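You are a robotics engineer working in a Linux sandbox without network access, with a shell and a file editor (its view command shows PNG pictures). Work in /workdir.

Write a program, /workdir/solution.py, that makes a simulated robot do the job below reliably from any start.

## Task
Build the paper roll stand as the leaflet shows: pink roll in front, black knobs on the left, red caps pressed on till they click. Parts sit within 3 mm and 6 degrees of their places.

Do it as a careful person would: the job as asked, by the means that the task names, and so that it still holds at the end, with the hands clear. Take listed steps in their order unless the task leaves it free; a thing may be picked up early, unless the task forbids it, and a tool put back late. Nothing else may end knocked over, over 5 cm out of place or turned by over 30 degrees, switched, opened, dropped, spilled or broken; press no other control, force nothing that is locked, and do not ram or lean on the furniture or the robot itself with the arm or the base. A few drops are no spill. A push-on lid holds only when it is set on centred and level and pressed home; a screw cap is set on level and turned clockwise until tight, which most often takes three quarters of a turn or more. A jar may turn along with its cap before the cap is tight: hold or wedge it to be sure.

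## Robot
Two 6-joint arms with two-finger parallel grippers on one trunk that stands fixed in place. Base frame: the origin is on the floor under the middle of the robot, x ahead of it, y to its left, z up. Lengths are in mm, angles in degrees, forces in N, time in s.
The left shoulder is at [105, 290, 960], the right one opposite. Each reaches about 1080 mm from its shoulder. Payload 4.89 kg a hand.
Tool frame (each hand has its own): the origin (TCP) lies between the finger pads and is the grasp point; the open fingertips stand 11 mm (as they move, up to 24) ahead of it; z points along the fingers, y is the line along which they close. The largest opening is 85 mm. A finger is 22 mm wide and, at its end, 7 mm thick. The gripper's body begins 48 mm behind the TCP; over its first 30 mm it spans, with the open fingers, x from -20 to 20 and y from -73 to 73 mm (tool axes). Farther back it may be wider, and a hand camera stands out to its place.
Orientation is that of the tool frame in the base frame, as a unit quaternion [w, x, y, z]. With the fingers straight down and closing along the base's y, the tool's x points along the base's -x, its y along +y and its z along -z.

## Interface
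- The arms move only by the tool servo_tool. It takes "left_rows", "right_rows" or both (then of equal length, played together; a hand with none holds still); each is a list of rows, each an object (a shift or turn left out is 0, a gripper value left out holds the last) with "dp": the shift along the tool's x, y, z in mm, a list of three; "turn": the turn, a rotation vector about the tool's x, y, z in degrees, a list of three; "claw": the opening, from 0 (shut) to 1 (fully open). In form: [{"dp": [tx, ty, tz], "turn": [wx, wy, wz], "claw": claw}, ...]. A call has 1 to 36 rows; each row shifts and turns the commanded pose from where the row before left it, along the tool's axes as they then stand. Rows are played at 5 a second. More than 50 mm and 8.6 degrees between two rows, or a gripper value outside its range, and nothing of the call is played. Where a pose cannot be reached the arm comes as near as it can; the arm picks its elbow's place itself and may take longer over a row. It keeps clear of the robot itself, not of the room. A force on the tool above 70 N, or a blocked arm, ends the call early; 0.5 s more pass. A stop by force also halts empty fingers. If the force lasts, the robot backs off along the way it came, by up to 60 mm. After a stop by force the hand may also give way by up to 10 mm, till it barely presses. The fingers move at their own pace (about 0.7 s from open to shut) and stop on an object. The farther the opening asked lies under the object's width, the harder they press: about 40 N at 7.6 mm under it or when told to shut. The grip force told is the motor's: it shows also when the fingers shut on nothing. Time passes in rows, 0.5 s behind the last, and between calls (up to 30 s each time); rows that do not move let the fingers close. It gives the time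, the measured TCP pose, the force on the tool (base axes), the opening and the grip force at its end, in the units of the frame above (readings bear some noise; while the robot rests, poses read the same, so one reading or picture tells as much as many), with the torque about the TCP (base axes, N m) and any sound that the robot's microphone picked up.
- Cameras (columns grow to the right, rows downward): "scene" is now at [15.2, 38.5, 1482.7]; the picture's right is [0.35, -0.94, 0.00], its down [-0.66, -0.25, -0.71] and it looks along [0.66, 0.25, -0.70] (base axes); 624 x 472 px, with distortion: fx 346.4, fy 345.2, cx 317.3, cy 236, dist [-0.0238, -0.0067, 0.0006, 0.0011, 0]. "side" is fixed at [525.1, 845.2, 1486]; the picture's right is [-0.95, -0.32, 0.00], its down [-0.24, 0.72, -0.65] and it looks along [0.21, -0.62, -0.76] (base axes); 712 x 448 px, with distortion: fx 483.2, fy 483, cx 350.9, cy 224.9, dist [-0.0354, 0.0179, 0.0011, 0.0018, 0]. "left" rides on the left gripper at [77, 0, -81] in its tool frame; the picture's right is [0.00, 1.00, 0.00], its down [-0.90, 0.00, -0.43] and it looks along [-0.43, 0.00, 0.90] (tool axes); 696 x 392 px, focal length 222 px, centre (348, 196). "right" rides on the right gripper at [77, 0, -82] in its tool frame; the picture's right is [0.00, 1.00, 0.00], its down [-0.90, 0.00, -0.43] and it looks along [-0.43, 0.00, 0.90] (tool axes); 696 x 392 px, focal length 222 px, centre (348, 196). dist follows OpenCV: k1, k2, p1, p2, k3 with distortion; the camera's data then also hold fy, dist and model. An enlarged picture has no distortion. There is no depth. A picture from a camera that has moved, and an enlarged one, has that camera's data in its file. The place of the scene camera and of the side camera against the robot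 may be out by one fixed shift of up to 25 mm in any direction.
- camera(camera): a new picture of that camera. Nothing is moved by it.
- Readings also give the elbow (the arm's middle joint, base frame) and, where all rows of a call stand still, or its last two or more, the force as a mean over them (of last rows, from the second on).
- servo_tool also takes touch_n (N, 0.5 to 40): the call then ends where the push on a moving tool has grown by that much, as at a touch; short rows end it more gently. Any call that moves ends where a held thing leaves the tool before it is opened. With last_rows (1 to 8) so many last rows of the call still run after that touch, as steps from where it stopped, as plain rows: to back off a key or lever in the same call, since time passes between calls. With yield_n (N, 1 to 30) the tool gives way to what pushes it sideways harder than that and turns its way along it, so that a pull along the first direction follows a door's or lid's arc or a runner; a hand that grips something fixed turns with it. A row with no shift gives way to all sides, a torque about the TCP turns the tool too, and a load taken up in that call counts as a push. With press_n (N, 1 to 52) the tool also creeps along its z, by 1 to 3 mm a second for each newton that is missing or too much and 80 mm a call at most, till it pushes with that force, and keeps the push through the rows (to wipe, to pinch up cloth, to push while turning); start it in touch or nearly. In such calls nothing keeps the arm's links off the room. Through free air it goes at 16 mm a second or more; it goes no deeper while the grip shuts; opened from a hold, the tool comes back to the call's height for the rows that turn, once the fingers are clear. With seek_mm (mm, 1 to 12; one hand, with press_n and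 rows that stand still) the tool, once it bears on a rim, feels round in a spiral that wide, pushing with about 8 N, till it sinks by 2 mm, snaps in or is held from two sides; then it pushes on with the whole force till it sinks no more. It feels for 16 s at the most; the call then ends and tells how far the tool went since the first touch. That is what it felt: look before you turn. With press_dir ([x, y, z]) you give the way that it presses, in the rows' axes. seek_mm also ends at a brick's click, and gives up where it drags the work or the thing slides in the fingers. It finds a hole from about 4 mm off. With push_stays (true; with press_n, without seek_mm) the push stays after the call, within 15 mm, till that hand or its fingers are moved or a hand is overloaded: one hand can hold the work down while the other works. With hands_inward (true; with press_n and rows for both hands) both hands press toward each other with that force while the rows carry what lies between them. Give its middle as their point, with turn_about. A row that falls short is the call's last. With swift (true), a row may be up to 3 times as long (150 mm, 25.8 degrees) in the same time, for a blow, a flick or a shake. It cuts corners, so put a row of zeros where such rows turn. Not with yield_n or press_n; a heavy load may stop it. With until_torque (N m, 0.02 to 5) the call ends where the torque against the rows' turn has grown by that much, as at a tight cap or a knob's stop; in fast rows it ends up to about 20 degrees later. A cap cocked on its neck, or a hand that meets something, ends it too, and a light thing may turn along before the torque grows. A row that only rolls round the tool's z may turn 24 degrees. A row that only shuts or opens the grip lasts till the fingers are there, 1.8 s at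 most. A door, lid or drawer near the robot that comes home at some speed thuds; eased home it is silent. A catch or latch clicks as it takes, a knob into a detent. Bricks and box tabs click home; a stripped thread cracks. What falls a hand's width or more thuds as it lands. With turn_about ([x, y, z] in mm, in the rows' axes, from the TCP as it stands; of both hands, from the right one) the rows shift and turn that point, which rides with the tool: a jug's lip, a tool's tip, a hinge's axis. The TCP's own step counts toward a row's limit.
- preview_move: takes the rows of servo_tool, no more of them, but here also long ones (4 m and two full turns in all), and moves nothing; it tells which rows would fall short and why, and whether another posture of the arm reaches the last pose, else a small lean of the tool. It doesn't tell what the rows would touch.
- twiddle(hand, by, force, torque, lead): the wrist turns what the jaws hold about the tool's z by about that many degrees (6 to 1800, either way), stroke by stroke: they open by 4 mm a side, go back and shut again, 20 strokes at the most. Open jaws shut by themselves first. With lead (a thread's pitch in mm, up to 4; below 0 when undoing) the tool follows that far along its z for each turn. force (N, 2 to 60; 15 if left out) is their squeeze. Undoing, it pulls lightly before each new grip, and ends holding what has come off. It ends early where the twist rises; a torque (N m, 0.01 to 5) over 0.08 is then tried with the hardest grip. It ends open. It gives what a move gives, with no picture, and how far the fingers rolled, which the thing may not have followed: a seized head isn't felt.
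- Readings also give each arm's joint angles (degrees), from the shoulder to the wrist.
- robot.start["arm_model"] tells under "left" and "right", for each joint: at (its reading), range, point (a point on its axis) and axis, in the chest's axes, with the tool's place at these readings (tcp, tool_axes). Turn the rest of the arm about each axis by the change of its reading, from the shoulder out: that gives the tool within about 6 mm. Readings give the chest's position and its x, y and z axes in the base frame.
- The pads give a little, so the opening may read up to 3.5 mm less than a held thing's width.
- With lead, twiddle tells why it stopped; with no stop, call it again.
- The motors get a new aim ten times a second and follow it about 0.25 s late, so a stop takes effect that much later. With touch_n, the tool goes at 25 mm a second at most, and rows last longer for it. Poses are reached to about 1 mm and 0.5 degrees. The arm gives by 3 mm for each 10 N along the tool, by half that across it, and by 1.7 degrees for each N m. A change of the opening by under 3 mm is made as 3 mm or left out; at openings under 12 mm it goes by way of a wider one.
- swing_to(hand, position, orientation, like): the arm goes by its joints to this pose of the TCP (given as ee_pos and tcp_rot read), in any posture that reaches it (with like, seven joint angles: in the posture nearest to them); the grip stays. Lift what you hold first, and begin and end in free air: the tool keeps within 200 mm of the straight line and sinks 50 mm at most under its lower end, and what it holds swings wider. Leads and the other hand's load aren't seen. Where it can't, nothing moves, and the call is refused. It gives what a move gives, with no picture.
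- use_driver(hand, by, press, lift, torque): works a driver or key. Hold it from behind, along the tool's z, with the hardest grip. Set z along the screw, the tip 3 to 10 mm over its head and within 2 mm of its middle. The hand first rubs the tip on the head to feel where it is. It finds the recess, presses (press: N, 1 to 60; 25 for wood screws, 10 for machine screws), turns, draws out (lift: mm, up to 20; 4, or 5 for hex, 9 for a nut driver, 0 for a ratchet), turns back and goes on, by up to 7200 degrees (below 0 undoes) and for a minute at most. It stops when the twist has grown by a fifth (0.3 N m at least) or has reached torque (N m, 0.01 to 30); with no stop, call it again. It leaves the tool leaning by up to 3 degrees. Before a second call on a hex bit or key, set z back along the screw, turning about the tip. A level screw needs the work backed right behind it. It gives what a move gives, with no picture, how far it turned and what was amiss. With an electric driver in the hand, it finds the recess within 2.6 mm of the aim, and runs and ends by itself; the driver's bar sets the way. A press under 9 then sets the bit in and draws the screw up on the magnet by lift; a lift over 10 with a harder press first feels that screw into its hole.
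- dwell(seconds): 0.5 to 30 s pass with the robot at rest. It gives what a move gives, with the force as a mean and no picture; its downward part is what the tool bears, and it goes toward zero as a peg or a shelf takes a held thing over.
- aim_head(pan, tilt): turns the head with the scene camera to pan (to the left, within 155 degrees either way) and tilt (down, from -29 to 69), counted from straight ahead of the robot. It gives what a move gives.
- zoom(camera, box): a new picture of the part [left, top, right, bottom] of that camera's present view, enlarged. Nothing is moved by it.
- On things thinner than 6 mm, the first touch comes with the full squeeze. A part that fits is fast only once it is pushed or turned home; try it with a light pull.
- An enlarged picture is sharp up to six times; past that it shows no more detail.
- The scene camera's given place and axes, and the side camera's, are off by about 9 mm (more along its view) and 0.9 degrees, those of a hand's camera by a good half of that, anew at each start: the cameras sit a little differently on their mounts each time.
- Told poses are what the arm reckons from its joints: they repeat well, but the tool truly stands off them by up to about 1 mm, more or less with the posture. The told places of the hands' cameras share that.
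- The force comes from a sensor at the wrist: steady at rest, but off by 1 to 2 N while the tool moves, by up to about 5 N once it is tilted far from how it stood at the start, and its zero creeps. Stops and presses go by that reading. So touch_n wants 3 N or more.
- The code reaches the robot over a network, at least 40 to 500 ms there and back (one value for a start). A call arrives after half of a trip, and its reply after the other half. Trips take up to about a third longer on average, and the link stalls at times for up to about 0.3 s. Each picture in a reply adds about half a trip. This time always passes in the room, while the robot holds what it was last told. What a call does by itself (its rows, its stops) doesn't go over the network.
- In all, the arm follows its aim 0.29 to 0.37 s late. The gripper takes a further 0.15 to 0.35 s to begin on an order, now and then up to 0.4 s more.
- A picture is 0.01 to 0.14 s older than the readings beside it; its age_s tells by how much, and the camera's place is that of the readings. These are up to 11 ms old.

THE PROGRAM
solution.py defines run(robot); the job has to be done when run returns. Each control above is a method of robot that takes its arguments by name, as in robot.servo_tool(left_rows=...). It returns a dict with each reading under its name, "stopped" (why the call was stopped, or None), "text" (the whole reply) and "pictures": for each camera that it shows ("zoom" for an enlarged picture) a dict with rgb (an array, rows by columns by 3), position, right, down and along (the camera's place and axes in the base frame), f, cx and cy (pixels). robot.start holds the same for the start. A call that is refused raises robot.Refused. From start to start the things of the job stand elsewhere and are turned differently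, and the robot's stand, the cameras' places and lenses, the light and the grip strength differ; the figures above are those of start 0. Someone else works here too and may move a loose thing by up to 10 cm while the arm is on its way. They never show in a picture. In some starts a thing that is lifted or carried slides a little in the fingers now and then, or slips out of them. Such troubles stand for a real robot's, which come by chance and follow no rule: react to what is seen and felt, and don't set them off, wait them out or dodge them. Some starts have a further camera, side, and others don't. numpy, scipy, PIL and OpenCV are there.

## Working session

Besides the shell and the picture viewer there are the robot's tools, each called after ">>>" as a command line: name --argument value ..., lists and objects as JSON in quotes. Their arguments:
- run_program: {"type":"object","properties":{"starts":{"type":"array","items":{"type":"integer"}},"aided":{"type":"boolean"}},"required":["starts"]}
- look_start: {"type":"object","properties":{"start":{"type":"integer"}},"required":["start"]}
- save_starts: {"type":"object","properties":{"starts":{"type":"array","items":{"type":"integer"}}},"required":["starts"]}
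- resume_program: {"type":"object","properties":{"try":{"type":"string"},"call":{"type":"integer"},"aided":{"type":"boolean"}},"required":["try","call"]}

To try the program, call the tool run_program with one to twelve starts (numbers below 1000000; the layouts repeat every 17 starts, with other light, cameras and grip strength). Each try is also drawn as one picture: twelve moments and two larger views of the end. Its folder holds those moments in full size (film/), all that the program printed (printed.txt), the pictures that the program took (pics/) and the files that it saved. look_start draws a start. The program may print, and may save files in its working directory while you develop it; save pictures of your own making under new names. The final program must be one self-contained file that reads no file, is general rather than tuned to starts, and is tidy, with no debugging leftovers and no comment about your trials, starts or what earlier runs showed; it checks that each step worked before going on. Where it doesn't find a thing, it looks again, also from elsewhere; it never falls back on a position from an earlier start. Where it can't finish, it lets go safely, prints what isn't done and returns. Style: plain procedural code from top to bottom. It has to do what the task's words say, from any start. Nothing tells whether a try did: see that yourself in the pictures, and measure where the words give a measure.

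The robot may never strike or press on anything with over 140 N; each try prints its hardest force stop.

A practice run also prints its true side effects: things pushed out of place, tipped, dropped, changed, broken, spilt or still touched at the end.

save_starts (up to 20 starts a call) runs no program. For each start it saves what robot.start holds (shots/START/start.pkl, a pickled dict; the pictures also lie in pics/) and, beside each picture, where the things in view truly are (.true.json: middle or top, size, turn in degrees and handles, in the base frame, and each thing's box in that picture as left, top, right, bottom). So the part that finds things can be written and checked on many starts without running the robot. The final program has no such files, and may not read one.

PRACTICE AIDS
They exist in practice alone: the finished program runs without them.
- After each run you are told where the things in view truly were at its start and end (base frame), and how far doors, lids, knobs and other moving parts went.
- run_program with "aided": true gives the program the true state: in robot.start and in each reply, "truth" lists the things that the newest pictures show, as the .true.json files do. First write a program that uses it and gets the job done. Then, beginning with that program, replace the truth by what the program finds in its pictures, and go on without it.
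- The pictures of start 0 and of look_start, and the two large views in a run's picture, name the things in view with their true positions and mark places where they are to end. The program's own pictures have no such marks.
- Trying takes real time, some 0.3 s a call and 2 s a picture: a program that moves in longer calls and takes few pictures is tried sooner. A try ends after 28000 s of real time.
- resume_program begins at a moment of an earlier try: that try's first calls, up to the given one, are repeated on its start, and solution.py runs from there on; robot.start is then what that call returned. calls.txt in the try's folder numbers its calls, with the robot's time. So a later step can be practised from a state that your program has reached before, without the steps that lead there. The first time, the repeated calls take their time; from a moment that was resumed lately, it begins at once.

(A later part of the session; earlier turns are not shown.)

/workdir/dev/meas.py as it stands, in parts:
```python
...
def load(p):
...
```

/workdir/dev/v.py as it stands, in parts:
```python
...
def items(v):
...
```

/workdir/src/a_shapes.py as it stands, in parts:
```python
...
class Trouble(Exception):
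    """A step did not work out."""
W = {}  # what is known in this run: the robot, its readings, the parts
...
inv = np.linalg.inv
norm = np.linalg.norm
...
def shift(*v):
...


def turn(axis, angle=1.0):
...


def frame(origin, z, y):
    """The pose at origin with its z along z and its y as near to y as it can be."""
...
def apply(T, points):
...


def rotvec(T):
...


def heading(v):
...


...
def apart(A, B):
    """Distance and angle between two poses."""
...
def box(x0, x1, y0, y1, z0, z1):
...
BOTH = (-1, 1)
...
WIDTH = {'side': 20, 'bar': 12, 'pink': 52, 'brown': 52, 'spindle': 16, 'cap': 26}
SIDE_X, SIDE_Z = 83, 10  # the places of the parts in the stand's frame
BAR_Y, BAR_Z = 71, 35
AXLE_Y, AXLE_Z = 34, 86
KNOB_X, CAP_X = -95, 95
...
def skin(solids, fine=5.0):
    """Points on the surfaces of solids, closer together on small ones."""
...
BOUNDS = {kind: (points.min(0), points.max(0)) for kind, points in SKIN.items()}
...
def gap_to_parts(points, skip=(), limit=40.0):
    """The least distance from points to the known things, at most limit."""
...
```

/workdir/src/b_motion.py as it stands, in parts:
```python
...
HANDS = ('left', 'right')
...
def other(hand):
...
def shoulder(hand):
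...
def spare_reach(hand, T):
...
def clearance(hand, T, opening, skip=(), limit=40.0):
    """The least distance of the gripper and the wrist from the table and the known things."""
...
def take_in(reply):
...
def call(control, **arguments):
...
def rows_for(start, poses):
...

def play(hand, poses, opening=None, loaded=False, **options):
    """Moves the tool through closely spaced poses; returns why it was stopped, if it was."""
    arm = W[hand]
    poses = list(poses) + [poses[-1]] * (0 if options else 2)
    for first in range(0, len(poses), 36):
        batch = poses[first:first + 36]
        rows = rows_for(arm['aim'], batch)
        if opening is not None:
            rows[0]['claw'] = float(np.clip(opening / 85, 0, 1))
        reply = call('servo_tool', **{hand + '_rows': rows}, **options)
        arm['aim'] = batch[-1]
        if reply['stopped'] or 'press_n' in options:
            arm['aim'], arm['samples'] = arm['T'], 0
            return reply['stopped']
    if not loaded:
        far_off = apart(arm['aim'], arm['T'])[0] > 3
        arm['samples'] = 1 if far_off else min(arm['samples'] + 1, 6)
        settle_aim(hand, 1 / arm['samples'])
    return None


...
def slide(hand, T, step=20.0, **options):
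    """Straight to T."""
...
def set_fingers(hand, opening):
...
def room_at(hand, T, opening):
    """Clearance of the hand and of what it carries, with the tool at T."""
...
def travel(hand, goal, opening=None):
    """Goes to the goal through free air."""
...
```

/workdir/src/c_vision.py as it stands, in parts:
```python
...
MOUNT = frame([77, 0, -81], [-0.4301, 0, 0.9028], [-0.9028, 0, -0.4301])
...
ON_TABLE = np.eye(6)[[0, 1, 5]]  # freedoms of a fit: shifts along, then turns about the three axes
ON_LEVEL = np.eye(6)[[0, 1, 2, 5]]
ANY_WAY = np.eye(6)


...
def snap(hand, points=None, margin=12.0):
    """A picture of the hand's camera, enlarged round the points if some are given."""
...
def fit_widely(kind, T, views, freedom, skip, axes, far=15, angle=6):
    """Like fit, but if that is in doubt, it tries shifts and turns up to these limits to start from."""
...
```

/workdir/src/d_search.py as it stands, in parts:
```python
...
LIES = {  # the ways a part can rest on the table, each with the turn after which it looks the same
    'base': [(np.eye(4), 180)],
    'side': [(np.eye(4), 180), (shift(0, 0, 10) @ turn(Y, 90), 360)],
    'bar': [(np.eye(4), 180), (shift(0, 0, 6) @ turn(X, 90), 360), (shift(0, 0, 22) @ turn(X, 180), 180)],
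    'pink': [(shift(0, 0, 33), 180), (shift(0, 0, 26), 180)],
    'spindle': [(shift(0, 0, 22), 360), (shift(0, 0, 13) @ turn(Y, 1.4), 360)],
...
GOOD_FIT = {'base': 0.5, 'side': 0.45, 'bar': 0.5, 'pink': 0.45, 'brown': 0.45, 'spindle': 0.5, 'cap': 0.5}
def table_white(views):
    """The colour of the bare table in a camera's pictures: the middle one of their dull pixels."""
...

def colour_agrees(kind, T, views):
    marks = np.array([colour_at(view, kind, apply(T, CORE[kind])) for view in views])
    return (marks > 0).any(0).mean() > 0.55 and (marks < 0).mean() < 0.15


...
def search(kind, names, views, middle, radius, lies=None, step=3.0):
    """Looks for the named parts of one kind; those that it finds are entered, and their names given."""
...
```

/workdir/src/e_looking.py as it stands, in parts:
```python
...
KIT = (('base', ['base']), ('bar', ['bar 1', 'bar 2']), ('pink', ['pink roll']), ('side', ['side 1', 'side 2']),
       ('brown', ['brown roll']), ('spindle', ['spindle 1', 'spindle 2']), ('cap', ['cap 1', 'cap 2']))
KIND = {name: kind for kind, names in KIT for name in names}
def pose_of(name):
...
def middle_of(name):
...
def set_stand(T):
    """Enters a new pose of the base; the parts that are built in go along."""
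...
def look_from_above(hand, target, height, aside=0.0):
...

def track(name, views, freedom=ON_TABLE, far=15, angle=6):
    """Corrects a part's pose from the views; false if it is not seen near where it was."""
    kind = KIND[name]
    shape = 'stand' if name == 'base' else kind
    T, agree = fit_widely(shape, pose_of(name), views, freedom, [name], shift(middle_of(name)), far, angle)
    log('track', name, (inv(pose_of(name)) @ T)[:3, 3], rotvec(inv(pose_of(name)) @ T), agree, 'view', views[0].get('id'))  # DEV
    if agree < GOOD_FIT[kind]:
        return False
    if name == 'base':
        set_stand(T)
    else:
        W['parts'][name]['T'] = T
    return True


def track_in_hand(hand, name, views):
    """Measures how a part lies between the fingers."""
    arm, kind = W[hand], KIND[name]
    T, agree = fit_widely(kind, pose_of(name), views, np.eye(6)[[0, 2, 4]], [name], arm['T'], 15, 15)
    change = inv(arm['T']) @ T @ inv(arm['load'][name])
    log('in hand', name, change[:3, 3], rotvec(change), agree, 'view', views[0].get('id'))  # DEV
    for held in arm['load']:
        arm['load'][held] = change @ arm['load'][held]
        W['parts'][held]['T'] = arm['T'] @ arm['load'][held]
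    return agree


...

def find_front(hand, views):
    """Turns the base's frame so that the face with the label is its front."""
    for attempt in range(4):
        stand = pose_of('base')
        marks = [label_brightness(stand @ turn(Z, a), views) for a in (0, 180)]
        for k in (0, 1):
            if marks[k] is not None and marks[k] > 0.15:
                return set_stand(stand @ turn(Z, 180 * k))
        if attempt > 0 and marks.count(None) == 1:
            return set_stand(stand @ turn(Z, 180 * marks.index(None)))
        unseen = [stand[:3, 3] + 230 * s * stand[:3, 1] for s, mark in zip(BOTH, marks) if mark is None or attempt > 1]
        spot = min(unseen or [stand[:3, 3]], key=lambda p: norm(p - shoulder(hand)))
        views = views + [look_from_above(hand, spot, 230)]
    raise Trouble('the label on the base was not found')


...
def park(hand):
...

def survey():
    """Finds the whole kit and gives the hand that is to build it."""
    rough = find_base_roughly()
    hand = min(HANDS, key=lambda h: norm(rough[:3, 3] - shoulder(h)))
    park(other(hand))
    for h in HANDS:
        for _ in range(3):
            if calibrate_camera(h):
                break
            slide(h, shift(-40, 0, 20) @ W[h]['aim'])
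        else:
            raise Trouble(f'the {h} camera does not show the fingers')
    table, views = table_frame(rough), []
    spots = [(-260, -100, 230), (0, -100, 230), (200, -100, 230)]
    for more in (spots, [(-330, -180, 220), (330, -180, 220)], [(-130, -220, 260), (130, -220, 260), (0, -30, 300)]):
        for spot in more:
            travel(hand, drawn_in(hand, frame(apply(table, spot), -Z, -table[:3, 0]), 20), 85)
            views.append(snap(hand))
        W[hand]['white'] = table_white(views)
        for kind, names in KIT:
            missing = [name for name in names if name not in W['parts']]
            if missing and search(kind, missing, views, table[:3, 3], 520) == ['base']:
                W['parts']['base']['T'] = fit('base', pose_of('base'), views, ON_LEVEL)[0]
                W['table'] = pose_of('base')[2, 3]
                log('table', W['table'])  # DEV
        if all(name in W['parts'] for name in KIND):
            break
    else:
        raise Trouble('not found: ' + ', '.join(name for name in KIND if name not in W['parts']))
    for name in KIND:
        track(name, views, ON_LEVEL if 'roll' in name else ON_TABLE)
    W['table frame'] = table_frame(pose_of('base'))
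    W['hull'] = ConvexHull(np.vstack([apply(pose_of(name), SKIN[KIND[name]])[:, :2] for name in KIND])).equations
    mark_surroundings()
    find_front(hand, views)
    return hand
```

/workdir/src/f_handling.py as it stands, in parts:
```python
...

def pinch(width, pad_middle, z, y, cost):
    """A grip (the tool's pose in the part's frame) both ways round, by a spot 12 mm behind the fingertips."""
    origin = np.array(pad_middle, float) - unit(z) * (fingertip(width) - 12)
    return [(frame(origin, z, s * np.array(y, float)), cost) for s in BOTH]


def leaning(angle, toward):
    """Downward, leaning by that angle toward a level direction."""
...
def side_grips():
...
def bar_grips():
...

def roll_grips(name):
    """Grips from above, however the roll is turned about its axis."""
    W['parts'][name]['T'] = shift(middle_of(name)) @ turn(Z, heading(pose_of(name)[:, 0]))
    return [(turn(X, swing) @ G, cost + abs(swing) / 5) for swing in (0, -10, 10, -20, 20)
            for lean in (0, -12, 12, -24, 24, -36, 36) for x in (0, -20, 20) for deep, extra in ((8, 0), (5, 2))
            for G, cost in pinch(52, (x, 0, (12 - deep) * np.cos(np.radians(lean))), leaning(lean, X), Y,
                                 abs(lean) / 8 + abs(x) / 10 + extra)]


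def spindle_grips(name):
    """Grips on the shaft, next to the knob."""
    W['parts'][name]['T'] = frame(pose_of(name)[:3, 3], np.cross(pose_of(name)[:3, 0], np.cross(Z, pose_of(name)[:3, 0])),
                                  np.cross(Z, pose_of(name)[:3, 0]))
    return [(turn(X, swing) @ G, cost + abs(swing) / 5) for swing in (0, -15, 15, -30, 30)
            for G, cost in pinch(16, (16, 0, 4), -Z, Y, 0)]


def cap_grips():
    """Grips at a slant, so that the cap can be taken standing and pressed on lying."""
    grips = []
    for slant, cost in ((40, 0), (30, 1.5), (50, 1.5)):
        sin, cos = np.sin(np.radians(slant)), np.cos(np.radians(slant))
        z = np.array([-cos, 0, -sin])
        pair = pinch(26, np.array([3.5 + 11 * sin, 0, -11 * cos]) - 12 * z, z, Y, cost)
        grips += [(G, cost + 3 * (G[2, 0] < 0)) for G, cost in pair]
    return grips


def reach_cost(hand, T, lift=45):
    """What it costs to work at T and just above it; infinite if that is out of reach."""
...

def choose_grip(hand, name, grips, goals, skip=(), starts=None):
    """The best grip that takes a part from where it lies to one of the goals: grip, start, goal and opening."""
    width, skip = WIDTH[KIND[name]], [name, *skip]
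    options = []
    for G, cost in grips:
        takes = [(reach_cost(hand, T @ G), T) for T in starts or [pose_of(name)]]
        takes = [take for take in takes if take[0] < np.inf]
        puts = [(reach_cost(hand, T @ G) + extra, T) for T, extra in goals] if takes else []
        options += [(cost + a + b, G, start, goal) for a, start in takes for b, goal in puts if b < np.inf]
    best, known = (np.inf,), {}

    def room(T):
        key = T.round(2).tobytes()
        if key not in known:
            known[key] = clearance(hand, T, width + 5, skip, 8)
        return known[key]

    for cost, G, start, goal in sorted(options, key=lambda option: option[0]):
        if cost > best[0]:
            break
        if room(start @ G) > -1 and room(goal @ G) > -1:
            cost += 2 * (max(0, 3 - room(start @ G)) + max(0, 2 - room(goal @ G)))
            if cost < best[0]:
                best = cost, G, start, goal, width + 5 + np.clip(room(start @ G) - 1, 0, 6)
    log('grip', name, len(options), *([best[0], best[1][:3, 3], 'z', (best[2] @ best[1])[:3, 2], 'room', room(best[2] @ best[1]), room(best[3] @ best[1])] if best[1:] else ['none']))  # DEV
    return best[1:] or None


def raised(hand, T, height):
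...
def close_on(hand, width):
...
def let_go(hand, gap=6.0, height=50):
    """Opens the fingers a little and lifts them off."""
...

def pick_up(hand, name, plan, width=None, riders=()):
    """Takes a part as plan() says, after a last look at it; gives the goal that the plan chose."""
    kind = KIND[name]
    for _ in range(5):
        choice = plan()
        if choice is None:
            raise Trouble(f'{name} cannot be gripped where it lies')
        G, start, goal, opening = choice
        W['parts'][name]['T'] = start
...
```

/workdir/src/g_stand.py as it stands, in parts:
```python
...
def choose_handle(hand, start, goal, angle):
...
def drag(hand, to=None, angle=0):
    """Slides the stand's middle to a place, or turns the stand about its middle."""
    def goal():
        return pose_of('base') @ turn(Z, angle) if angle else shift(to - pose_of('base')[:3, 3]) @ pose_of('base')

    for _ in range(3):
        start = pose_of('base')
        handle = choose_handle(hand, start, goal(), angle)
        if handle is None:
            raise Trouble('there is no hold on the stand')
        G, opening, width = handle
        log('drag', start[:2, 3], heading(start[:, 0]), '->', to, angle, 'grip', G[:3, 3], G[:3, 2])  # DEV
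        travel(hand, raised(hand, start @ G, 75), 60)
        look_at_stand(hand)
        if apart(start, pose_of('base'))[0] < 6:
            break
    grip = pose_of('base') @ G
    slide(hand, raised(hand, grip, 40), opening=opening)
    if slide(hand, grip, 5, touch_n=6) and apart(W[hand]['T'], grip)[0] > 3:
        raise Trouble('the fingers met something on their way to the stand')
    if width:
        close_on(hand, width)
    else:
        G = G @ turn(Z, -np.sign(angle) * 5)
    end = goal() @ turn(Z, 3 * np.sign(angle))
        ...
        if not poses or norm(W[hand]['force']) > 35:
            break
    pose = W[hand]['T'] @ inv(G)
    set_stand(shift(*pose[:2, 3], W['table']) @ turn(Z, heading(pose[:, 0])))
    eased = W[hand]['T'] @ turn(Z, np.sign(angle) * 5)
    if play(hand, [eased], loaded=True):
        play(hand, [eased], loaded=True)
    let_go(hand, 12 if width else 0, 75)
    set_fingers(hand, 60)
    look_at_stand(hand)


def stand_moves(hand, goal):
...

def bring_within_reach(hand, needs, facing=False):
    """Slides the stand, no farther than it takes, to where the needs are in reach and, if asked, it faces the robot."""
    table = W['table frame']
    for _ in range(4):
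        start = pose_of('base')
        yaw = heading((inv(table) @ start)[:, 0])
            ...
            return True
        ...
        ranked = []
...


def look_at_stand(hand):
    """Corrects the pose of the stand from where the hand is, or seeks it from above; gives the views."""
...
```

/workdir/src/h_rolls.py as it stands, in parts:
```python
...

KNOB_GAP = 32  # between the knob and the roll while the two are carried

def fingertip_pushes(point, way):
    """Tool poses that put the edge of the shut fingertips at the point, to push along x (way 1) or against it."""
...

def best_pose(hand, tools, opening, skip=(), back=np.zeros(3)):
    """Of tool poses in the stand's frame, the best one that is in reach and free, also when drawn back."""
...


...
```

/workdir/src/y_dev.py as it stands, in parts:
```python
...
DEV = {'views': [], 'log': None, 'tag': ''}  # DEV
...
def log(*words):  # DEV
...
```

```bash
cd /workdir && python - <<'E'
import re
def sub(path, old, new, count=1):
    s=open(path).read(); assert old in s, (path, old); open(path,'w').write(s.replace(old,new,count))
def cut(path, start, end=None):
    s=open(path).read(); i=s.index(start); j=s.index(end,i) if end else len(s); open(path,'w').write(s[:i]+s[j:])

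# motion: notice a lost load
sub('src/b_motion.py',"""        arm['aim'] = batch[-1]
        if reply['stopped'] or 'press_n' in options:
            arm['aim'], arm['samples'] = arm['T'], 0
            return reply['stopped']
    if not loaded:""","""        arm['aim'] = batch[-1]
        if reply['stopped'] or 'press_n' in options:
            arm['aim'], arm['samples'] = arm['T'], 0
        check_load(hand)
        if reply['stopped'] or 'press_n' in options:
            return reply['stopped']
    if not loaded:""")
sub('src/b_motion.py',"""def play(hand, poses,""","""def check_load(hand):
    arm = W[hand]
    if arm['load'] and arm['opening'] < arm['held width'] - 4.5:
        names, arm['load'] = list(arm['load']), {}
        W['lost'] += names
        raise Trouble(f'{names[0]} slipped out of the fingers')


def play(hand, poses,""")

# looking
sub('src/e_looking.py',"""def track(name, views, freedom=ON_TABLE, far=15, angle=6):
    \"\"\"Corrects a part's pose from the views; false if it is not seen near where it was.\"\"\"
    kind = KIND[name]
    shape = 'stand' if name == 'base' else kind
    T, agree = fit_widely(shape, pose_of(name), views, freedom, [name], shift(middle_of(name)), far, angle)
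    log('track', name, (inv(pose_of(name)) @ T)[:3, 3], rotvec(inv(pose_of(name)) @ T), agree, 'view', views[0].get('id'))  # DEV
    if agree < GOOD_FIT[kind]:
        return False
    if name == 'base':
        set_stand(T)
    else:
        W['parts'][name]['T'] = T
    return True


def track_in_hand(hand, name, views):
    \"\"\"Measures how a part lies between the fingers.\"\"\"
    arm, kind = W[hand], KIND[name]
    T, agree = fit_widely(kind, pose_of(name), views, np.eye(6)[[0, 2, 4]], [name], arm['T'], 15, 15)
    change = inv(arm['T']) @ T @ inv(arm['load'][name])
    log('in hand', name, change[:3, 3], rotvec(change), agree, 'view', views[0].get('id'))  # DEV
    for held in arm['load']:
        arm['load'][held] = change @ arm['load'][held]
        W['parts'][held]['T'] = arm['T'] @ arm['load'][held]
    return agree
""","""def track(name, views, freedom=ON_TABLE, far=15, angle=6, axes=None):
    \"\"\"Corrects a part's pose from the views; false if it is not seen near where it was.\"\"\"
    kind = KIND[name]
    axes = shift(middle_of(name)) if axes is None else axes
    T, agree = fit_widely(kind, pose_of(name), views, freedom, [name], axes, far, angle)
    log('track', name, (inv(pose_of(name)) @ T)[:3, 3], rotvec(inv(pose_of(name)) @ T), agree, 'view', views[0].get('id'))  # DEV
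    if agree < GOOD_FIT[kind]:
        return False
    W['parts'][name]['T'] = T
    return True


def track_stand(views):
    \"\"\"Corrects the pose of the stand from the views, seeking farther if it is in doubt; false if it is not seen.\"\"\"
    stand, best = pose_of('base'), (None, 0)
    for far, angle in ((15, 6), (120, 36)):
        trial = fit_widely('stand', stand, views, ON_TABLE, None, stand, far, angle)
        log('stand', (inv(stand) @ trial[0])[:3, 3], rotvec(inv(stand) @ trial[0])[2], trial[1], 'view', views[0].get('id'))  # DEV
        best = trial if trial[1] > best[1] + 0.05 else best
        if best[1] > 0.72:
            break
    if best[1] > 0.6:
        set_stand(best[0])
    return best[1] > 0.6


def find_stand(hand):
    \"\"\"Looks at the stand from above, from more places if need be; gives the view that shows it.\"\"\"
    for x, y, height, aside in ((0, 0, 250, 0), (0, -80, 330, 40), (0, -80, 330, -40), (90, 0, 330, 0), (-90, 0, 330, 0)):
        view = look_from_above(hand, pose_of('base')[:3, 3] + W['table frame'][:3, :3] @ [x, y, 40], height, aside)
        if track_stand([view]):
            return view
    raise Trouble('the stand was not found')


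def hover(hand, tool, opening=None):
    \"\"\"Goes to the pose that tool() gives over the stand, and makes sure there that the stand is where it was.\"\"\"
    for _ in range(4):
        stand = pose_of('base')
        travel(hand, tool(), opening)
        view = snap(hand)
        if not track_stand([view]):
            if W[hand]['load']:
                break
            find_stand(hand)
        elif apart(stand, pose_of('base'))[0] < 5:
            return view
    raise Trouble('the stand is not where it was')


def track_in_hand(hand, name, views, freedom=IN_PINCH):
    \"\"\"Measures how a part lies between the fingers.\"\"\"
    arm, kind = W[hand], KIND[name]
    T, agree = fit_widely(kind, pose_of(name), views, freedom, [name], arm['T'], 18, 21)
    change = inv(arm['T']) @ T @ inv(arm['load'][name])
    log('in hand', name, change[:3, 3], rotvec(change), agree, 'view', views[0].get('id'))  # DEV
    if agree < GOOD_FIT[kind]:
        raise Trouble(f'{name} is not seen as it should lie in the fingers')
    for held in arm['load']:
        arm['load'][held] = change @ arm['load'][held]
        W['parts'][held]['T'] = arm['T'] @ arm['load'][held]


def find_again(hand, name):
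    \"\"\"Seeks a part that is not where it was, however it lies, from more and more places.\"\"\"
    kind, entry, last, views = KIND[name], W['parts'][name], middle_of(name), []
    last[2] = W['table']
    for x, y, radius in ((0, 0, 150), (0, -130, 200), (170, -40, 300), (-170, -40, 300), (0, 90, 300), (340, -60, 520),
                         (-340, -60, 520)):
        try:
            views.append(look_from_above(hand, last + W['table frame'][:3, :3] @ [x, y, 0], 290))
        except Trouble:
            continue
        found = search(kind, [name], views, last, radius, LIES[kind])
        W['parts'].setdefault(name, entry)
        if found:
            W['lost'] = [n for n in W['lost'] if n != name]
            return views
    raise Trouble(f'{name} was not found again')
""")
sub('src/c_vision.py',"""ANY_WAY = np.eye(6)
""","""IN_PINCH = np.eye(6)[[0, 2, 4]]
ANY_WAY = np.eye(6)
""")
sub('src/e_looking.py',"""def survey():""","""def take_over(hand):
    \"\"\"Gets the other hand out of the way, and lets this one's camera see the colour of the table.\"\"\"
    park(other(hand))
    if 'white' not in W[hand]:
        W[hand]['white'] = table_white([look_from_above(hand, apply(W['table frame'], [0, -40, 0]), 280)])


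def survey():""")
sub('src/e_looking.py',"""    find_front(hand, views)
    return hand
""","""    find_front(hand, views)
    W['hands'] = hand, other(hand)
""")
sub('src/e_looking.py','"""Finds the whole kit and gives the hand that is to build it."""','"""Finds the whole kit with the hand that is nearer to it."""')
sub('src/e_looking.py',"""    for name in KIND:
        track(name, views, ON_LEVEL if 'roll' in name else ON_TABLE)""","""    for name in KIND:
        track(name, views, ON_LEVEL if 'roll' in name else ON_TABLE, far=0, angle=0)""")

# handling
cut('src/f_handling.py','def pick_up(')
cut('src/f_handling.py','def spindle_grips(','def cap_grips(')
sub('src/f_handling.py','def cap_grips(','''def spindle_grips(either_way=False):
    """Grips on the shaft, leaning so that the camera sights along it from behind the knob."""
    return [(turn(X, swing) @ G, cost + abs(swing) / 5 + (height - 4) / 2) for swing in (0, -15, 15, -30, 30)
            for lean in (18, 30) for height in (4, 7)
            for G, cost in pinch(16, (SPINDLE_GRIP, 0, height), leaning(lean, X), Y, (lean - 18) / 6)
            if either_way or G[0, 0] < 0]


def cap_grips(''')
sub('src/f_handling.py','''def roll_grips(name):
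    """Grips from above, however the roll is turned about its axis."""
    W['parts'][name]['T'] = shift(middle_of(name)) @ turn(Z, heading(pose_of(name)[:, 0]))
    return''','''def roll_grips():
    return''')
sub('src/f_handling.py','''def pinch(width''','''SPINDLE_GRIP = 60  # from the knob


def pinch(width''')
sub('src/f_handling.py','''def choose_grip(hand, name, grips, goals, skip=(), starts=None):
    """The best grip that takes a part from where it lies to one of the goals: grip, start, goal and opening."""
    width, skip = WIDTH[KIND[name]], [name, *skip]
    options = []
    for G, cost in grips:
        takes = [(reach_cost(hand, T @ G), T) for T in starts or [pose_of(name)]]
''','''def same_poses(name):
    """The poses to grip a part from that leave it as it lies; a round part gets its z upward."""
    T, kind = pose_of(name), KIND[name]
    if kind in ('side', 'bar'):
        return [T]
    if abs(T[2, 0]) > 0.7:
        return [T @ turn(X, a) for a in range(0, 360, 20)]
    across = np.cross(Z, T[:3, 0])
    return [frame(T[:3, 3], np.cross(T[:3, 0], across), across)]


def choose_grip(hand, name, grips, goals, skip=()):
    """The best grip that takes a part from where it lies to one of the goals: grip, start, goal and opening."""
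    width, skip, starts = WIDTH[KIND[name]], [name, *skip], same_poses(name)
    options = []
    for G, cost in grips:
        takes = [(reach_cost(hand, T @ G), T) for T in starts]
''')
open('src/f_handling.py','a').write('''def hand_for(name, grips, goals, skip=()):
    """The hand that can take a part to one of the goals, made ready for it; None if neither can."""
    for hand in W['hands']:
        if choose_grip(hand, name, grips, goals, skip):
            take_over(hand)
            return hand
    return None


def pick_up(hand, name, grips, goals, skip=(), riders=()):
    """Takes a part, after a last look at it, with a grip that suits one of the goals; gives that goal's number."""
    kind = KIND[name]
    choice = choose_grip(hand, name, grips, goals, [*skip, *riders])
    if choice is None:
        raise Trouble(f'{name} cannot be gripped where it lies')
    G, start, goal, opening = choice
    W['parts'][name]['T'] = start
    travel(hand, raised(hand, start @ G, 55), 60 if kind in ('side', 'bar', 'spindle') else 85)
    views = [snap(hand)]
    if not (track(name, views, ON_TABLE[:2] if abs(start[2, 0]) > 0.7 else ON_TABLE)
            and colour_agrees(kind, pose_of(name), views, 0)):
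        W['lost'] += [name, *riders]
        raise Trouble(f'{name} is not where it was')
    for rider in riders:
        W['parts'][rider]['T'] = pose_of(name) @ inv(start) @ pose_of(rider)
    grip = pose_of(name) @ G
    if apart(start @ G, grip)[0] > 5:
        raise Trouble(f'{name} has been moved')
    slide(hand, raised(hand, grip, 42), opening=opening)
    if slide(hand, grip, 5, touch_n=6) and apart(W[hand]['T'], grip)[0] > 3:
        W['lost'] += [name, *riders]
        raise Trouble(f'the fingers met something on their way to {name}')
    close_on(hand, WIDTH[kind])
    centred = inv(W[hand]['T'] @ shift(0, (inv(W[hand]['T']) @ grip)[1, 3], 0))
    W[hand].update({'load': {held: centred @ pose_of(held) for held in (name, *riders)},
                    'held width': W[hand]['opening'], 'taken from': pose_of(name)})
    if slide(hand, raised(hand, grip, 40), 10):
        raise Trouble(f'{name} could not be lifted')
    log('lifted', name, 'F', W[hand]['force'], W['reply'][hand + '_wrist_torque'])  # DEV
    return next(k for k, (T, _) in enumerate(goals) if T is goal)


def tool_for(hand, name, T):
    return T @ inv(W[hand]['load'][name])


def lay_down(hand, name, T):
    """Sets the held part down at T and lets go of it."""
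    travel(hand, raised(hand, tool_for(hand, name, T), 30))
    try:
        track_in_hand(hand, name, [snap(hand)])
    except Trouble:
        W['lost'] += list(W[hand]['load'])
    slide(hand, tool_for(hand, name, shift(0, 0, 20 if name in W['lost'] else 8) @ T), 10)
    slide(hand, tool_for(hand, name, shift(0, 0, -5) @ T), 3, touch_n=4)
    if W[hand]['load'].keys() == {name}:
        W[hand]['load'] = {}
        W['parts'][name]['T'] = T
    let_go(hand, 10, 60)


def seat(hand, name, place, depth):
    """Lowers the held part by that depth into its place on the stand, feeling for the way in if need be."""
    def goal(height):
        return tool_for(hand, name, pose_of('base') @ shift(0, 0, height) @ place)

    for attempt in range(3):
        view = hover(hand, lambda: goal(depth + 20))
        track_in_hand(hand, name, [view])
        slide(hand, goal(depth + 4), 10)
        slide(hand, goal(-5), 3, touch_n=5)
        log('seat', name, (inv(place) @ inv(pose_of('base')) @ pose_of(name))[:3, 3])  # DEV
        if attempt and (W[hand]['T'] - goal(0))[2, 3] > 2.5:
            play(hand, [W[hand]['aim']] * 3, press_n=10, seek_mm=4, press_dir=(W[hand]['T'][:3, :3].T @ -Z).tolist())
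            log('seek', name, (inv(place) @ inv(pose_of('base')) @ pose_of(name))[:3, 3])  # DEV
        if (W[hand]['T'] - goal(0))[2, 3] < 2.5:
            return
        slide(hand, shift(0, 0, (goal(depth + 20) - W[hand]['T'])[2, 3]) @ W[hand]['T'], 8)
    raise Trouble(f'{name} does not go into its place')


def enter(name, place):
    """Notes that a part is built in."""
    W['parts'][name]['T'] = pose_of('base') @ place
    W['places'][name] = place
    W['built'] = [n for n in W['built'] if n != name] + [name]


def misfit(name, views):
    """Measures a built-in part; gives how far its worse end lies from its place, or None if it is not seen."""
    place, kind = pose_of('base') @ W['places'][name], KIND[name]
    freedom = np.eye(6)[{'side': [2, 4, 3], 'bar': [2, 4]}.get(kind, [0])]
    before, W['parts'][name]['T'] = pose_of(name), place
    if not track(name, views, freedom, axes=shift(middle_of(name) - place[:3, 3]) @ place):
        W['parts'][name]['T'] = before
        return None
    ends = np.array(BOUNDS[kind])
    return norm(apply(pose_of(name), ends) - apply(place, ends), axis=1).max()


def inspect(hand, names):
    """The misfits of built-in parts, seen from above and, where that leaves a doubt, from aside as well."""
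    views = [find_stand(hand)]
    for aside in (60, -60, None):
        misfits = {name: misfit(name, views) for name in names}
        log('misfits', {n: m and round(float(m), 1) for n, m in misfits.items()})  # DEV
        if aside is None or all(m is not None and m < 1.8 for m in misfits.values()):
            return misfits
        views.append(look_from_above(hand, pose_of('base')[:3, 3] + [0, 0, 60], 220, aside))
        track_stand(views)


def build_in(names, place, grips, depth):
    """Takes one of two like parts and lowers it into the place."""
    goals = [(pose_of('base') @ place @ turn(Z, a), 0) for a in (0, 180)]
    loose = sorted((n for n in names if n not in W['built']), key=lambda n: norm(middle_of(n) - goals[0][0][:3, 3]))
    for name in loose:
        hand = hand_for(name, grips, goals)
        if hand:
            break
    else:
        raise Trouble(f'{loose[0]} cannot be taken to its place')
    place = place @ turn(Z, 180 * pick_up(hand, name, grips, goals))
    seat(hand, name, place, depth)
    let_go(hand)
    enter(name, place)
    off = inspect(hand, [name])[name]
    if off is None or off > 3:
        W['built'].remove(name)
        W['lost'] += [name] * (off is None)
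        raise Trouble(f'{name} does not sit in its place')
    enter(name, place)


''')
sub('src/d_search.py',"""def colour_agrees(kind, T, views):""","""def colour_agrees(kind, T, views, least=0.55):""")
sub('src/d_search.py',"""(marks > 0).any(0).mean() > 0.55 and""","""(marks > 0).any(0).mean() >= least and""")

# stand
cut('src/g_stand.py','def look_at_stand(')
sub('src/g_stand.py',"""    for _ in range(3):
        start = pose_of('base')
        handle = choose_handle(hand, start, goal(), angle)
        if handle is None:
            raise Trouble('there is no hold on the stand')
        G, opening, width = handle
        log('drag', start[:2, 3], heading(start[:, 0]), '->', to, angle, 'grip', G[:3, 3], G[:3, 2])  # DEV
        travel(hand, raised(hand, start @ G, 75), 60)
        look_at_stand(hand)
        if apart(start, pose_of('base'))[0] < 6:
            break
    grip = pose_of('base') @ G
""","""    start = pose_of('base')
    handle = choose_handle(hand, start, goal(), angle)
    if handle is None:
        raise Trouble('there is no hold on the stand')
    G, opening, width = handle
    log('drag', start[:2, 3], heading(start[:, 0]), '->', to, angle, 'grip', G[:3, 3], G[:3, 2])  # DEV
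    hover(hand, lambda: raised(hand, pose_of('base') @ G, 75), 60)
    if apart(start, pose_of('base'))[0] > 15:
        raise Trouble('the stand has been moved')
    grip = pose_of('base') @ G
""")
sub('src/g_stand.py',"""    set_fingers(hand, 60)
    look_at_stand(hand)
""","""    set_fingers(hand, 60)
    if not track_stand([snap(hand)]):
        find_stand(hand)
""")

# rolls
cut('src/h_rolls.py','def best_pose(')
sub('src/h_rolls.py',"KNOB_GAP = 32  # between","KNOB_GAP = 31  # between")
open('src/h_rolls.py','a').write('''def best_push(hand, spindle, way, length):
    """The best tool pose, in the spindle's frame, to push it by that length at its knob (way 1) or at its tip."""
    start = same_poses(spindle)[0]
    tools = fingertip_pushes((-20 if way > 0 else 202, 0, 0), way)
    for cost, G in sorted(((cost + reach_cost(hand, start @ G, 20), G) for G, cost in tools), key=lambda o: o[0]):
        poses = [start @ shift(way * x, 0, 0) @ G for x in (-12, length)]
        if cost < np.inf and all(spare_reach(hand, T) > 5 and clearance(hand, T, 0, [spindle], 8) > 2 for T in poses):
            return G
    return None


def push_spindle(hands, spindle, way, length):
    """Pushes a spindle along itself with the shut fingertips; gives the hand, which stays at its end."""
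    for hand in hands:
        G = best_push(hand, spindle, way, length)
        if G is not None:
            start = same_poses(spindle)[0]
            travel(hand, start @ shift(-12 * way, 0, 0) @ G, 0)
            slide(hand, start @ shift(way * length, 0, 0) @ G, 3, touch_n=6)
            W['parts'][spindle]['T'] = start @ shift((inv(start) @ W[hand]['T'] @ inv(G))[0, 3], 0, 0)
            return hand
    raise Trouble(f'no hand can push {spindle}')


def draw_back(hand, spindle, way):
    slide(hand, shift(-12 * way * pose_of(spindle)[:3, 0]) @ W[hand]['aim'])


def threading_cost(hand, roll, T):
    """What it costs to thread a roll that lies at T with its x the way the spindle goes in."""
    G = spindle_grips()[0][0]
    reach = max(reach_cost(hand, T @ shift(x, 0, 0) @ G) for x in (-300, -130))
    if reach == np.inf:
        return reach
    lane = np.vstack([skin([box(-320, 110, -14, 14, -14, 14)], 8), skin([box(-250, 70, -40, 40, -14, 34)], 8)])
    gap = gap_to_parts(apply(T, lane), [roll], 30)
    return reach + beyond_table(apply(T, [(-210, 0, 0)])) / 12 + (30 - gap) / 8 if gap > 6 else np.inf


def beyond_table(points):
    """How far the points reach out of the part of the table that the kit lay on."""
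    return max(0, (points[:, :2] @ W['hull'][:, :2].T + W['hull'][:, 2]).max())


def threading_spots(hand, roll):
    """The best poses on the table to thread a roll at, with their costs."""
    table, spots, best = W['table frame'], [], []
    for x, y, yaw in itertools.product(range(-400, 401, 25), range(-250, 101, 15), range(0, 360, 15)):
        T = table @ shift(x, y, 26) @ turn(Z, yaw)
        if beyond_table(apply(T, [(-65, -30, 0), (-65, 30, 0), (65, -30, 0), (65, 30, 0)])) < 10:
            spots.append((np.hypot(x, y) / 200 + beyond_table(apply(T, [(-210, 0, 0)])) / 12, T))
    for least, T in sorted(spots, key=lambda spot: spot[0]):
        if len(best) > 5 and least > best[5][1]:
            break
        if gap_to_parts(apply(T, [(x, 0, -8) for x in range(-310, 101, 30)]), [roll], 20) == 20:
            take = min(reach_cost(hand, T @ frame((0, 0, 12), -Z, s * Y)) for s in BOTH)
            best.append((T, norm((T - table)[:2, 3]) / 200 + take + threading_cost(hand, roll, T)))
            best.sort(key=lambda spot: spot[1])
    return [spot for spot in best[:6] if spot[1] < np.inf]


def lay_out_roll(hand, roll):
    """Lays a roll on the table where there is room to thread it, unless it lies so."""
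    if pose_of(roll)[2, 3] < W['table'] + 29:
        ways = [same_poses(roll)[0] @ turn(Z, a) for a in (0, 180)]
        W['parts'][roll]['T'] = min(ways, key=lambda T: threading_cost(hand, roll, T))
        if threading_cost(hand, roll, pose_of(roll)) < 14:
            return
    spots = threading_spots(hand, roll)
    goals = [(T @ turn(Z, a), cost) for T, cost in spots for a in (0, 180)]
    carrier = hand_for(roll, roll_grips(), goals)
    if carrier is None:
        raise Trouble(f'the {roll} cannot be taken to a free spot')
    k = pick_up(carrier, roll, roll_grips(), goals)
    lay_down(carrier, roll, goals[k][0])
    W['parts'][roll]['T'] = spots[k // 2][0]
    set_fingers(carrier, 85)
    if not track(roll, [snap(carrier)], far=25, angle=12):
        W['lost'].append(roll)
        raise Trouble(f'the {roll} did not stay where it was laid')


def sight(hand, roll, spindle):
    """Measures the spindle's tip and the roll's bore in one picture; gives how far the roll has moved along."""
    before = pose_of(roll)
    close = snap(hand, np.vstack([apply(pose_of(spindle), [(170, 0, 0)]), apply(before, [(-70, 0, 22)])]), 24)
    wide = snap(hand)
    track_in_hand(hand, spindle, [wide])
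    track_in_hand(hand, spindle, [wide, close], np.eye(6)[[0, 2, 3, 4, 5]])
    if not track(roll, [close], np.eye(6)[[1, 2]], 12, 0, before):
        W['lost'].append(roll)
        raise Trouble(f'the {roll} is not where it was')


def thread(hand, roll):
    """Pushes a spindle into the roll that lies on the table, as far as the grip allows."""
    def goal(gap):
        return pose_of(roll) @ shift(-70 - gap, 0, -0.3)

    spare = [name for name in KIT[5][1] if name not in W['threaded'].values()]
    usable = [name for name in spare if choose_grip(hand, name, spindle_grips(), [(goal(227), 0)], [roll])]
    if not usable:
        raise Trouble('no spindle can be taken to the roll')
    spindle = min(usable, key=lambda name: norm(middle_of(name) - shoulder(hand)))
    take_over(hand)
    pick_up(hand, spindle, spindle_grips(), [(goal(227), 0)], [roll])
    travel(hand, tool_for(hand, spindle, goal(227)))
    sight(hand, roll, spindle)
    slide(hand, tool_for(hand, spindle, goal(212)), 5)
    sight(hand, roll, spindle)
    slide(hand, tool_for(hand, spindle, goal(207)), 5)
    slide(hand, tool_for(hand, spindle, goal(177)), 3, touch_n=5)
    rested = pose_of(roll)
    track(roll, [snap(hand, apply(rested, [(-70, 0, -26), (-40, 0, 26)]), 30)], np.eye(6)[:2], 30, 0, rested)
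    pushed = (inv(rested) @ pose_of(roll))[0, 3]
    W['parts'][roll]['T'] = shift(0, 0, W['table'] + 26 - rested[2, 3]) @ pose_of(roll)
    if pushed > 12:
        slide(hand, tool_for(hand, spindle, rested @ shift(-70 - 227, 0, 0)), 5)
        raise Trouble(f'{spindle} missed the bore of the {roll}')
    slide(hand, tool_for(hand, spindle, rested @ shift(pushed - 70 - SPINDLE_GRIP - 20, 0, -0.8)), 5, touch_n=8)
    let_go(hand, 12, 60)
    W['parts'][spindle]['T'] = pose_of(roll) @ shift(-70 - SPINDLE_GRIP - 20, 0, -1.5)
    W['threaded'][roll] = spindle


def measure_gap(hand, roll):
    """Looks at a threaded roll on the table; gives the gap between it and the knob."""
    spindle = W['threaded'][roll]
    views = [look_from_above(hand, apply(pose_of(roll), [-50, 0, 0]), 190)]
    gap = -70 - (inv(pose_of(roll)) @ pose_of(spindle))[0, 3]
    W['parts'].pop(spindle)
    seen = track(roll, views, far=30, angle=15)
    W['parts'][spindle] = {'kind': 'spindle', 'T': pose_of(roll) @ shift(-70 - gap, 0, -1.5)}
    if not (seen and track(spindle, views, np.eye(6)[:1], 30, 0, pose_of(roll))):
        W['lost'] += [roll, spindle]
        raise Trouble(f'the {roll} with {spindle} is not where it was')
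    return -70 - (inv(pose_of(roll)) @ pose_of(spindle))[0, 3]


def hang_roll(roll, y):
    """Threads a roll on the table and lays it between the sides with its spindle in their slots."""
    hand = W['hands'][0]
    if roll not in W['threaded']:
        lay_out_roll(hand, roll)
        thread(hand, roll)
    spindle = W['threaded'][roll]
    for _ in range(4):
        gap = measure_gap(hand, roll)
        if KNOB_GAP - 3 < gap < KNOB_GAP + 6:
            break
        way = np.sign(gap - KNOB_GAP)
        draw_back(push_spindle([hand], spindle, way, abs(gap - KNOB_GAP)), spindle, way)
    else:
        raise Trouble(f'{spindle} does not go through the {roll}')
    place = shift(0, y, AXLE_Z - 1.5)
    goals = [(pose_of('base') @ shift(0, 0, 2) @ place, 0)]
    hand = hand_for(roll, roll_grips(), goals, [spindle])
    if hand is None:
        raise Trouble(f'the {roll} cannot be taken to its place')
    pick_up(hand, roll, roll_grips(), goals, riders=[spindle])
    seat(hand, roll, place, 50)
    let_go(hand, 5, 60)
    enter(roll, place)
    enter(spindle, shift(KNOB_X, y, AXLE_Z))
    W['parts'][spindle]['T'] = pose_of('base') @ shift(-70 - gap, y, AXLE_Z)
    if None in inspect_roughly(hand, [roll, spindle]):
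        W['built'] = [name for name in W['built'] if name not in (roll, spindle)]
        W['lost'] += [roll, spindle]
        raise Trouble(f'the {roll} does not hang in its place')


def inspect_roughly(hand, names):
    views = [find_stand(hand)]
    return [misfit(name, views) for name in names]


def on_stand(name):
    """A part's pose in the stand's frame."""
    return inv(pose_of('base')) @ pose_of(name)


def push_home(roll):
    """Pushes a hung roll's spindle in from the left until the knob is at the side."""
    spindle = W['threaded'][roll]
    for _ in range(3):
        short = KNOB_X + 1.5 - on_stand(spindle)[0, 3]
        if short < 2:
            return
        hand = push_spindle(W['hands'], spindle, 1, short)
        draw_back(hand, spindle, 1)
        if None in inspect_roughly(hand, [roll, spindle]):
            break
    raise Trouble(f'{spindle} does not go home')


def cap_places(y):
    return [(shift(CAP_X, y, AXLE_Z) @ turn(X, swing), abs(swing) / 20) for swing in (0, 20, 35, -20, 50)]


def cap_needs():
    presses = [(T @ G, a + b) for T, a in cap_places(AXLE_Y)[:3] for G, b in cap_grips()]
    return [('right', presses), ('left', fingertip_pushes((KNOB_X - 20, AXLE_Y, AXLE_Z), 1))]


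def nudge_both(targets):
    reply = call('servo_tool', **{hand + '_rows': rows_for(W[hand]['aim'], [T] * 3) for hand, T in targets.items()})
    for hand, T in targets.items():
        W[hand].update(aim=T, samples=0)
    return reply


def press_cap(roll):
    """The right hand presses a cap on a roll's spindle until it clicks, while the left one backs the knob."""
    spindle = W['threaded'][roll]
    places = cap_places(W['places'][spindle][1, 3])
    goals = [(pose_of('base') @ T, cost) for T, cost in places]
    caps = [name for name in KIT[6][1] if name not in W['built'] and choose_grip('right', name, cap_grips(), goals, [spindle])]
    if not caps:
        raise Trouble('no cap can be taken to its place')
    cap = caps[0]
    take_over('right')
    place = places[pick_up('right', cap, cap_grips(), goals, [spindle])][0]

    def goal(x):
        return tool_for('right', cap, pose_of('base') @ shift(x, 0, 0) @ place)

    hover('right', lambda: goal(32))
    stand, seen_by_right = pose_of('base'), dict(W['parts'][spindle])
    axis = stand[:3, 0]
    close = [snap('right', apply(stand @ place, [(-5, 0, 0), (55, 0, 0)]), 22)]
    track_in_hand('right', cap, close)
    push_spindle(['left'], spindle, 1, KNOB_X + 1.5 - on_stand(spindle)[0, 3])
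    slide('right', goal(18), 5)
    slide('right', goal(7), 3, touch_n=8)
    home, start = W['left']['T'][:3, 3], W['right']['force']
    for _ in range(40):
        reply = nudge_both({'right': shift(-1.5 * axis) @ W['right']['aim'],
                            'left': shift(0.9 * (home - W['left']['T'][:3, 3])) @ W['left']['aim']})
        R = stand[:3, :3]  # DEV
        log('press', on_stand(cap)[:3, 3] - place[:3, 3], 'F', (W['right']['force'] - start) @ R, 'L', (W['left']['T'][:3, 3] - home) @ R, W['left']['force'] @ R, W['right']['opening'])  # DEV
        clicked = any(sound in reply['text'] for sound in ('click', 'snap'))
        if clicked or reply['stopped'] or (W['right']['force'] - start) @ axis > 48:
            break
    nudge_both({'right': W['right']['T'], 'left': shift(-3 * axis) @ W['left']['T']})
    draw_back('left', spindle, 1)
    if not clicked:
        slide('right', goal(25), 3, touch_n=12)
        raise Trouble(f'{cap} did not click on')
    slide('right', goal(0), 3)
    let_go('right', 12, 50)
    enter(cap, place)
    enter(spindle, W['places'][spindle])


''')
open('src/z_main.py','w').write('''# ---------------------------------------------------------------- the job

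def start_up(robot):
    W.update(robot=robot, parts={}, built=[], places={}, threaded={}, lost=[], table=740.0,
             model=robot.start['arm_model'], chest=np.array(robot.start['chest position']))
    for hand in HANDS:
        W[hand] = {'load': {}, 'samples': 1, 'mount': MOUNT}
    take_in(robot.start)
    for hand in HANDS:
        W[hand]['aim'] = W[hand]['T']


def free_hands():
    """Puts back what the hands hold and lifts them off the work."""
    for hand in HANDS:
        arm = W[hand]
        if arm['load']:
            try:
                slide(hand, raised(hand, arm['aim'], max(0, 30 - room_at(hand, arm['aim'], arm['opening']))), 8)
                lay_down(hand, next(iter(arm['load'])), arm['taken from'])
            except Trouble:
                W['lost'] += list(arm['load'])
                if arm['load']:
                    slide(hand, shift(0, 0, W['table'] - arm['T'][2, 3]) @ arm['aim'], 5, touch_n=4)
        if arm['load'] or arm['T'][2, 3] < W['table'] + 150:
            let_go(hand, 8 if arm['load'] or arm['opening'] > 2 else 0, W['table'] + 170 - arm['T'][2, 3])


def take_stock():
    """After a mishap: finds the stand and whatever is not where it was."""
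    hand = W['hands'][0]
    take_over(hand)
    find_stand(hand)
    for name in sorted(set(W['lost'])):
        find_again(hand, name)


def persist(step, *arguments):
    for attempt in range(6):
        try:
            if attempt:
                free_hands()
                take_stock()
            return step(*arguments)
        except Trouble as trouble:
            log('TROUBLE', trouble)  # DEV
            print(f'{step.__name__}: {trouble}')
            if attempt == 5 or DEV.get('strict'):  # DEV
                raise  # DEV
            if attempt == 5:
                raise


def frame_needs():
    hand = W['hands'][0]
    return [(hand, [(shift(s * SIDE_X, 0, SIDE_Z) @ G, cost) for G, cost in side_grips()]) for s in BOTH] + [
        (hand, [(shift(0, s * BAR_Y, BAR_Z) @ G, cost) for G, cost in bar_grips()]) for s in BOTH]


def roll_needs():
    return [(W['hands'][0], [(shift(0, AXLE_Y, AXLE_Z + 50) @ G, cost) for G, cost in roll_grips()[:42]])]


def build():
    persist(survey)
    persist(bring_within_reach, frame_needs(), False)
    for s in BOTH:
        persist(build_in, KIT[3][1], shift(s * SIDE_X, 0, SIDE_Z), side_grips(), 14)
    for s in (1, -1):
        persist(build_in, KIT[1][1], shift(0, s * BAR_Y, BAR_Z), bar_grips(), 20)
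    save_state('frame')  # DEV
    persist(bring_within_reach, cap_needs() + roll_needs(), True)
    save_state('moved')  # DEV
    for roll, y in (('pink roll', -AXLE_Y), ('brown roll', AXLE_Y)):
        persist(hang_roll, roll, y)
        persist(push_home, roll)
        save_state(roll[0])  # DEV
    for roll in ('brown roll', 'pink roll'):
        persist(press_cap, roll)
    save_state('caps')  # DEV
    take_over(W['hands'][0])
    inspect(W['hands'][0], W['built'])


def run(robot):
    start_up(robot)
    try:
        build()
    except Trouble as trouble:
        print('not done:', trouble)
        free_hands()
''')
sub('src/g_stand.py',"def bring_within_reach(hand, needs, facing=False):","def bring_within_reach(needs, facing):")
sub('src/g_stand.py',"""    table = W['table frame']
    for _ in range(4):""","""    hand, table = W['hands'][0], W['table frame']
    for _ in range(4):""")
open('src/y_dev.py','a').write('''

def save_state(tag):  # DEV
    pickle.dump({k: v for k, v in W.items() if k != 'robot'}, open(f'W_{tag}.pkl', 'wb')); log('SAVED', tag)  # DEV


def load_state(robot, path, n):  # DEV
    W.update(pickle.load(open(path, 'rb'))); W['robot'] = robot; DEV['n'] = n  # DEV


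''')
E
python dev/build.py
```

```text
1853 lines
```

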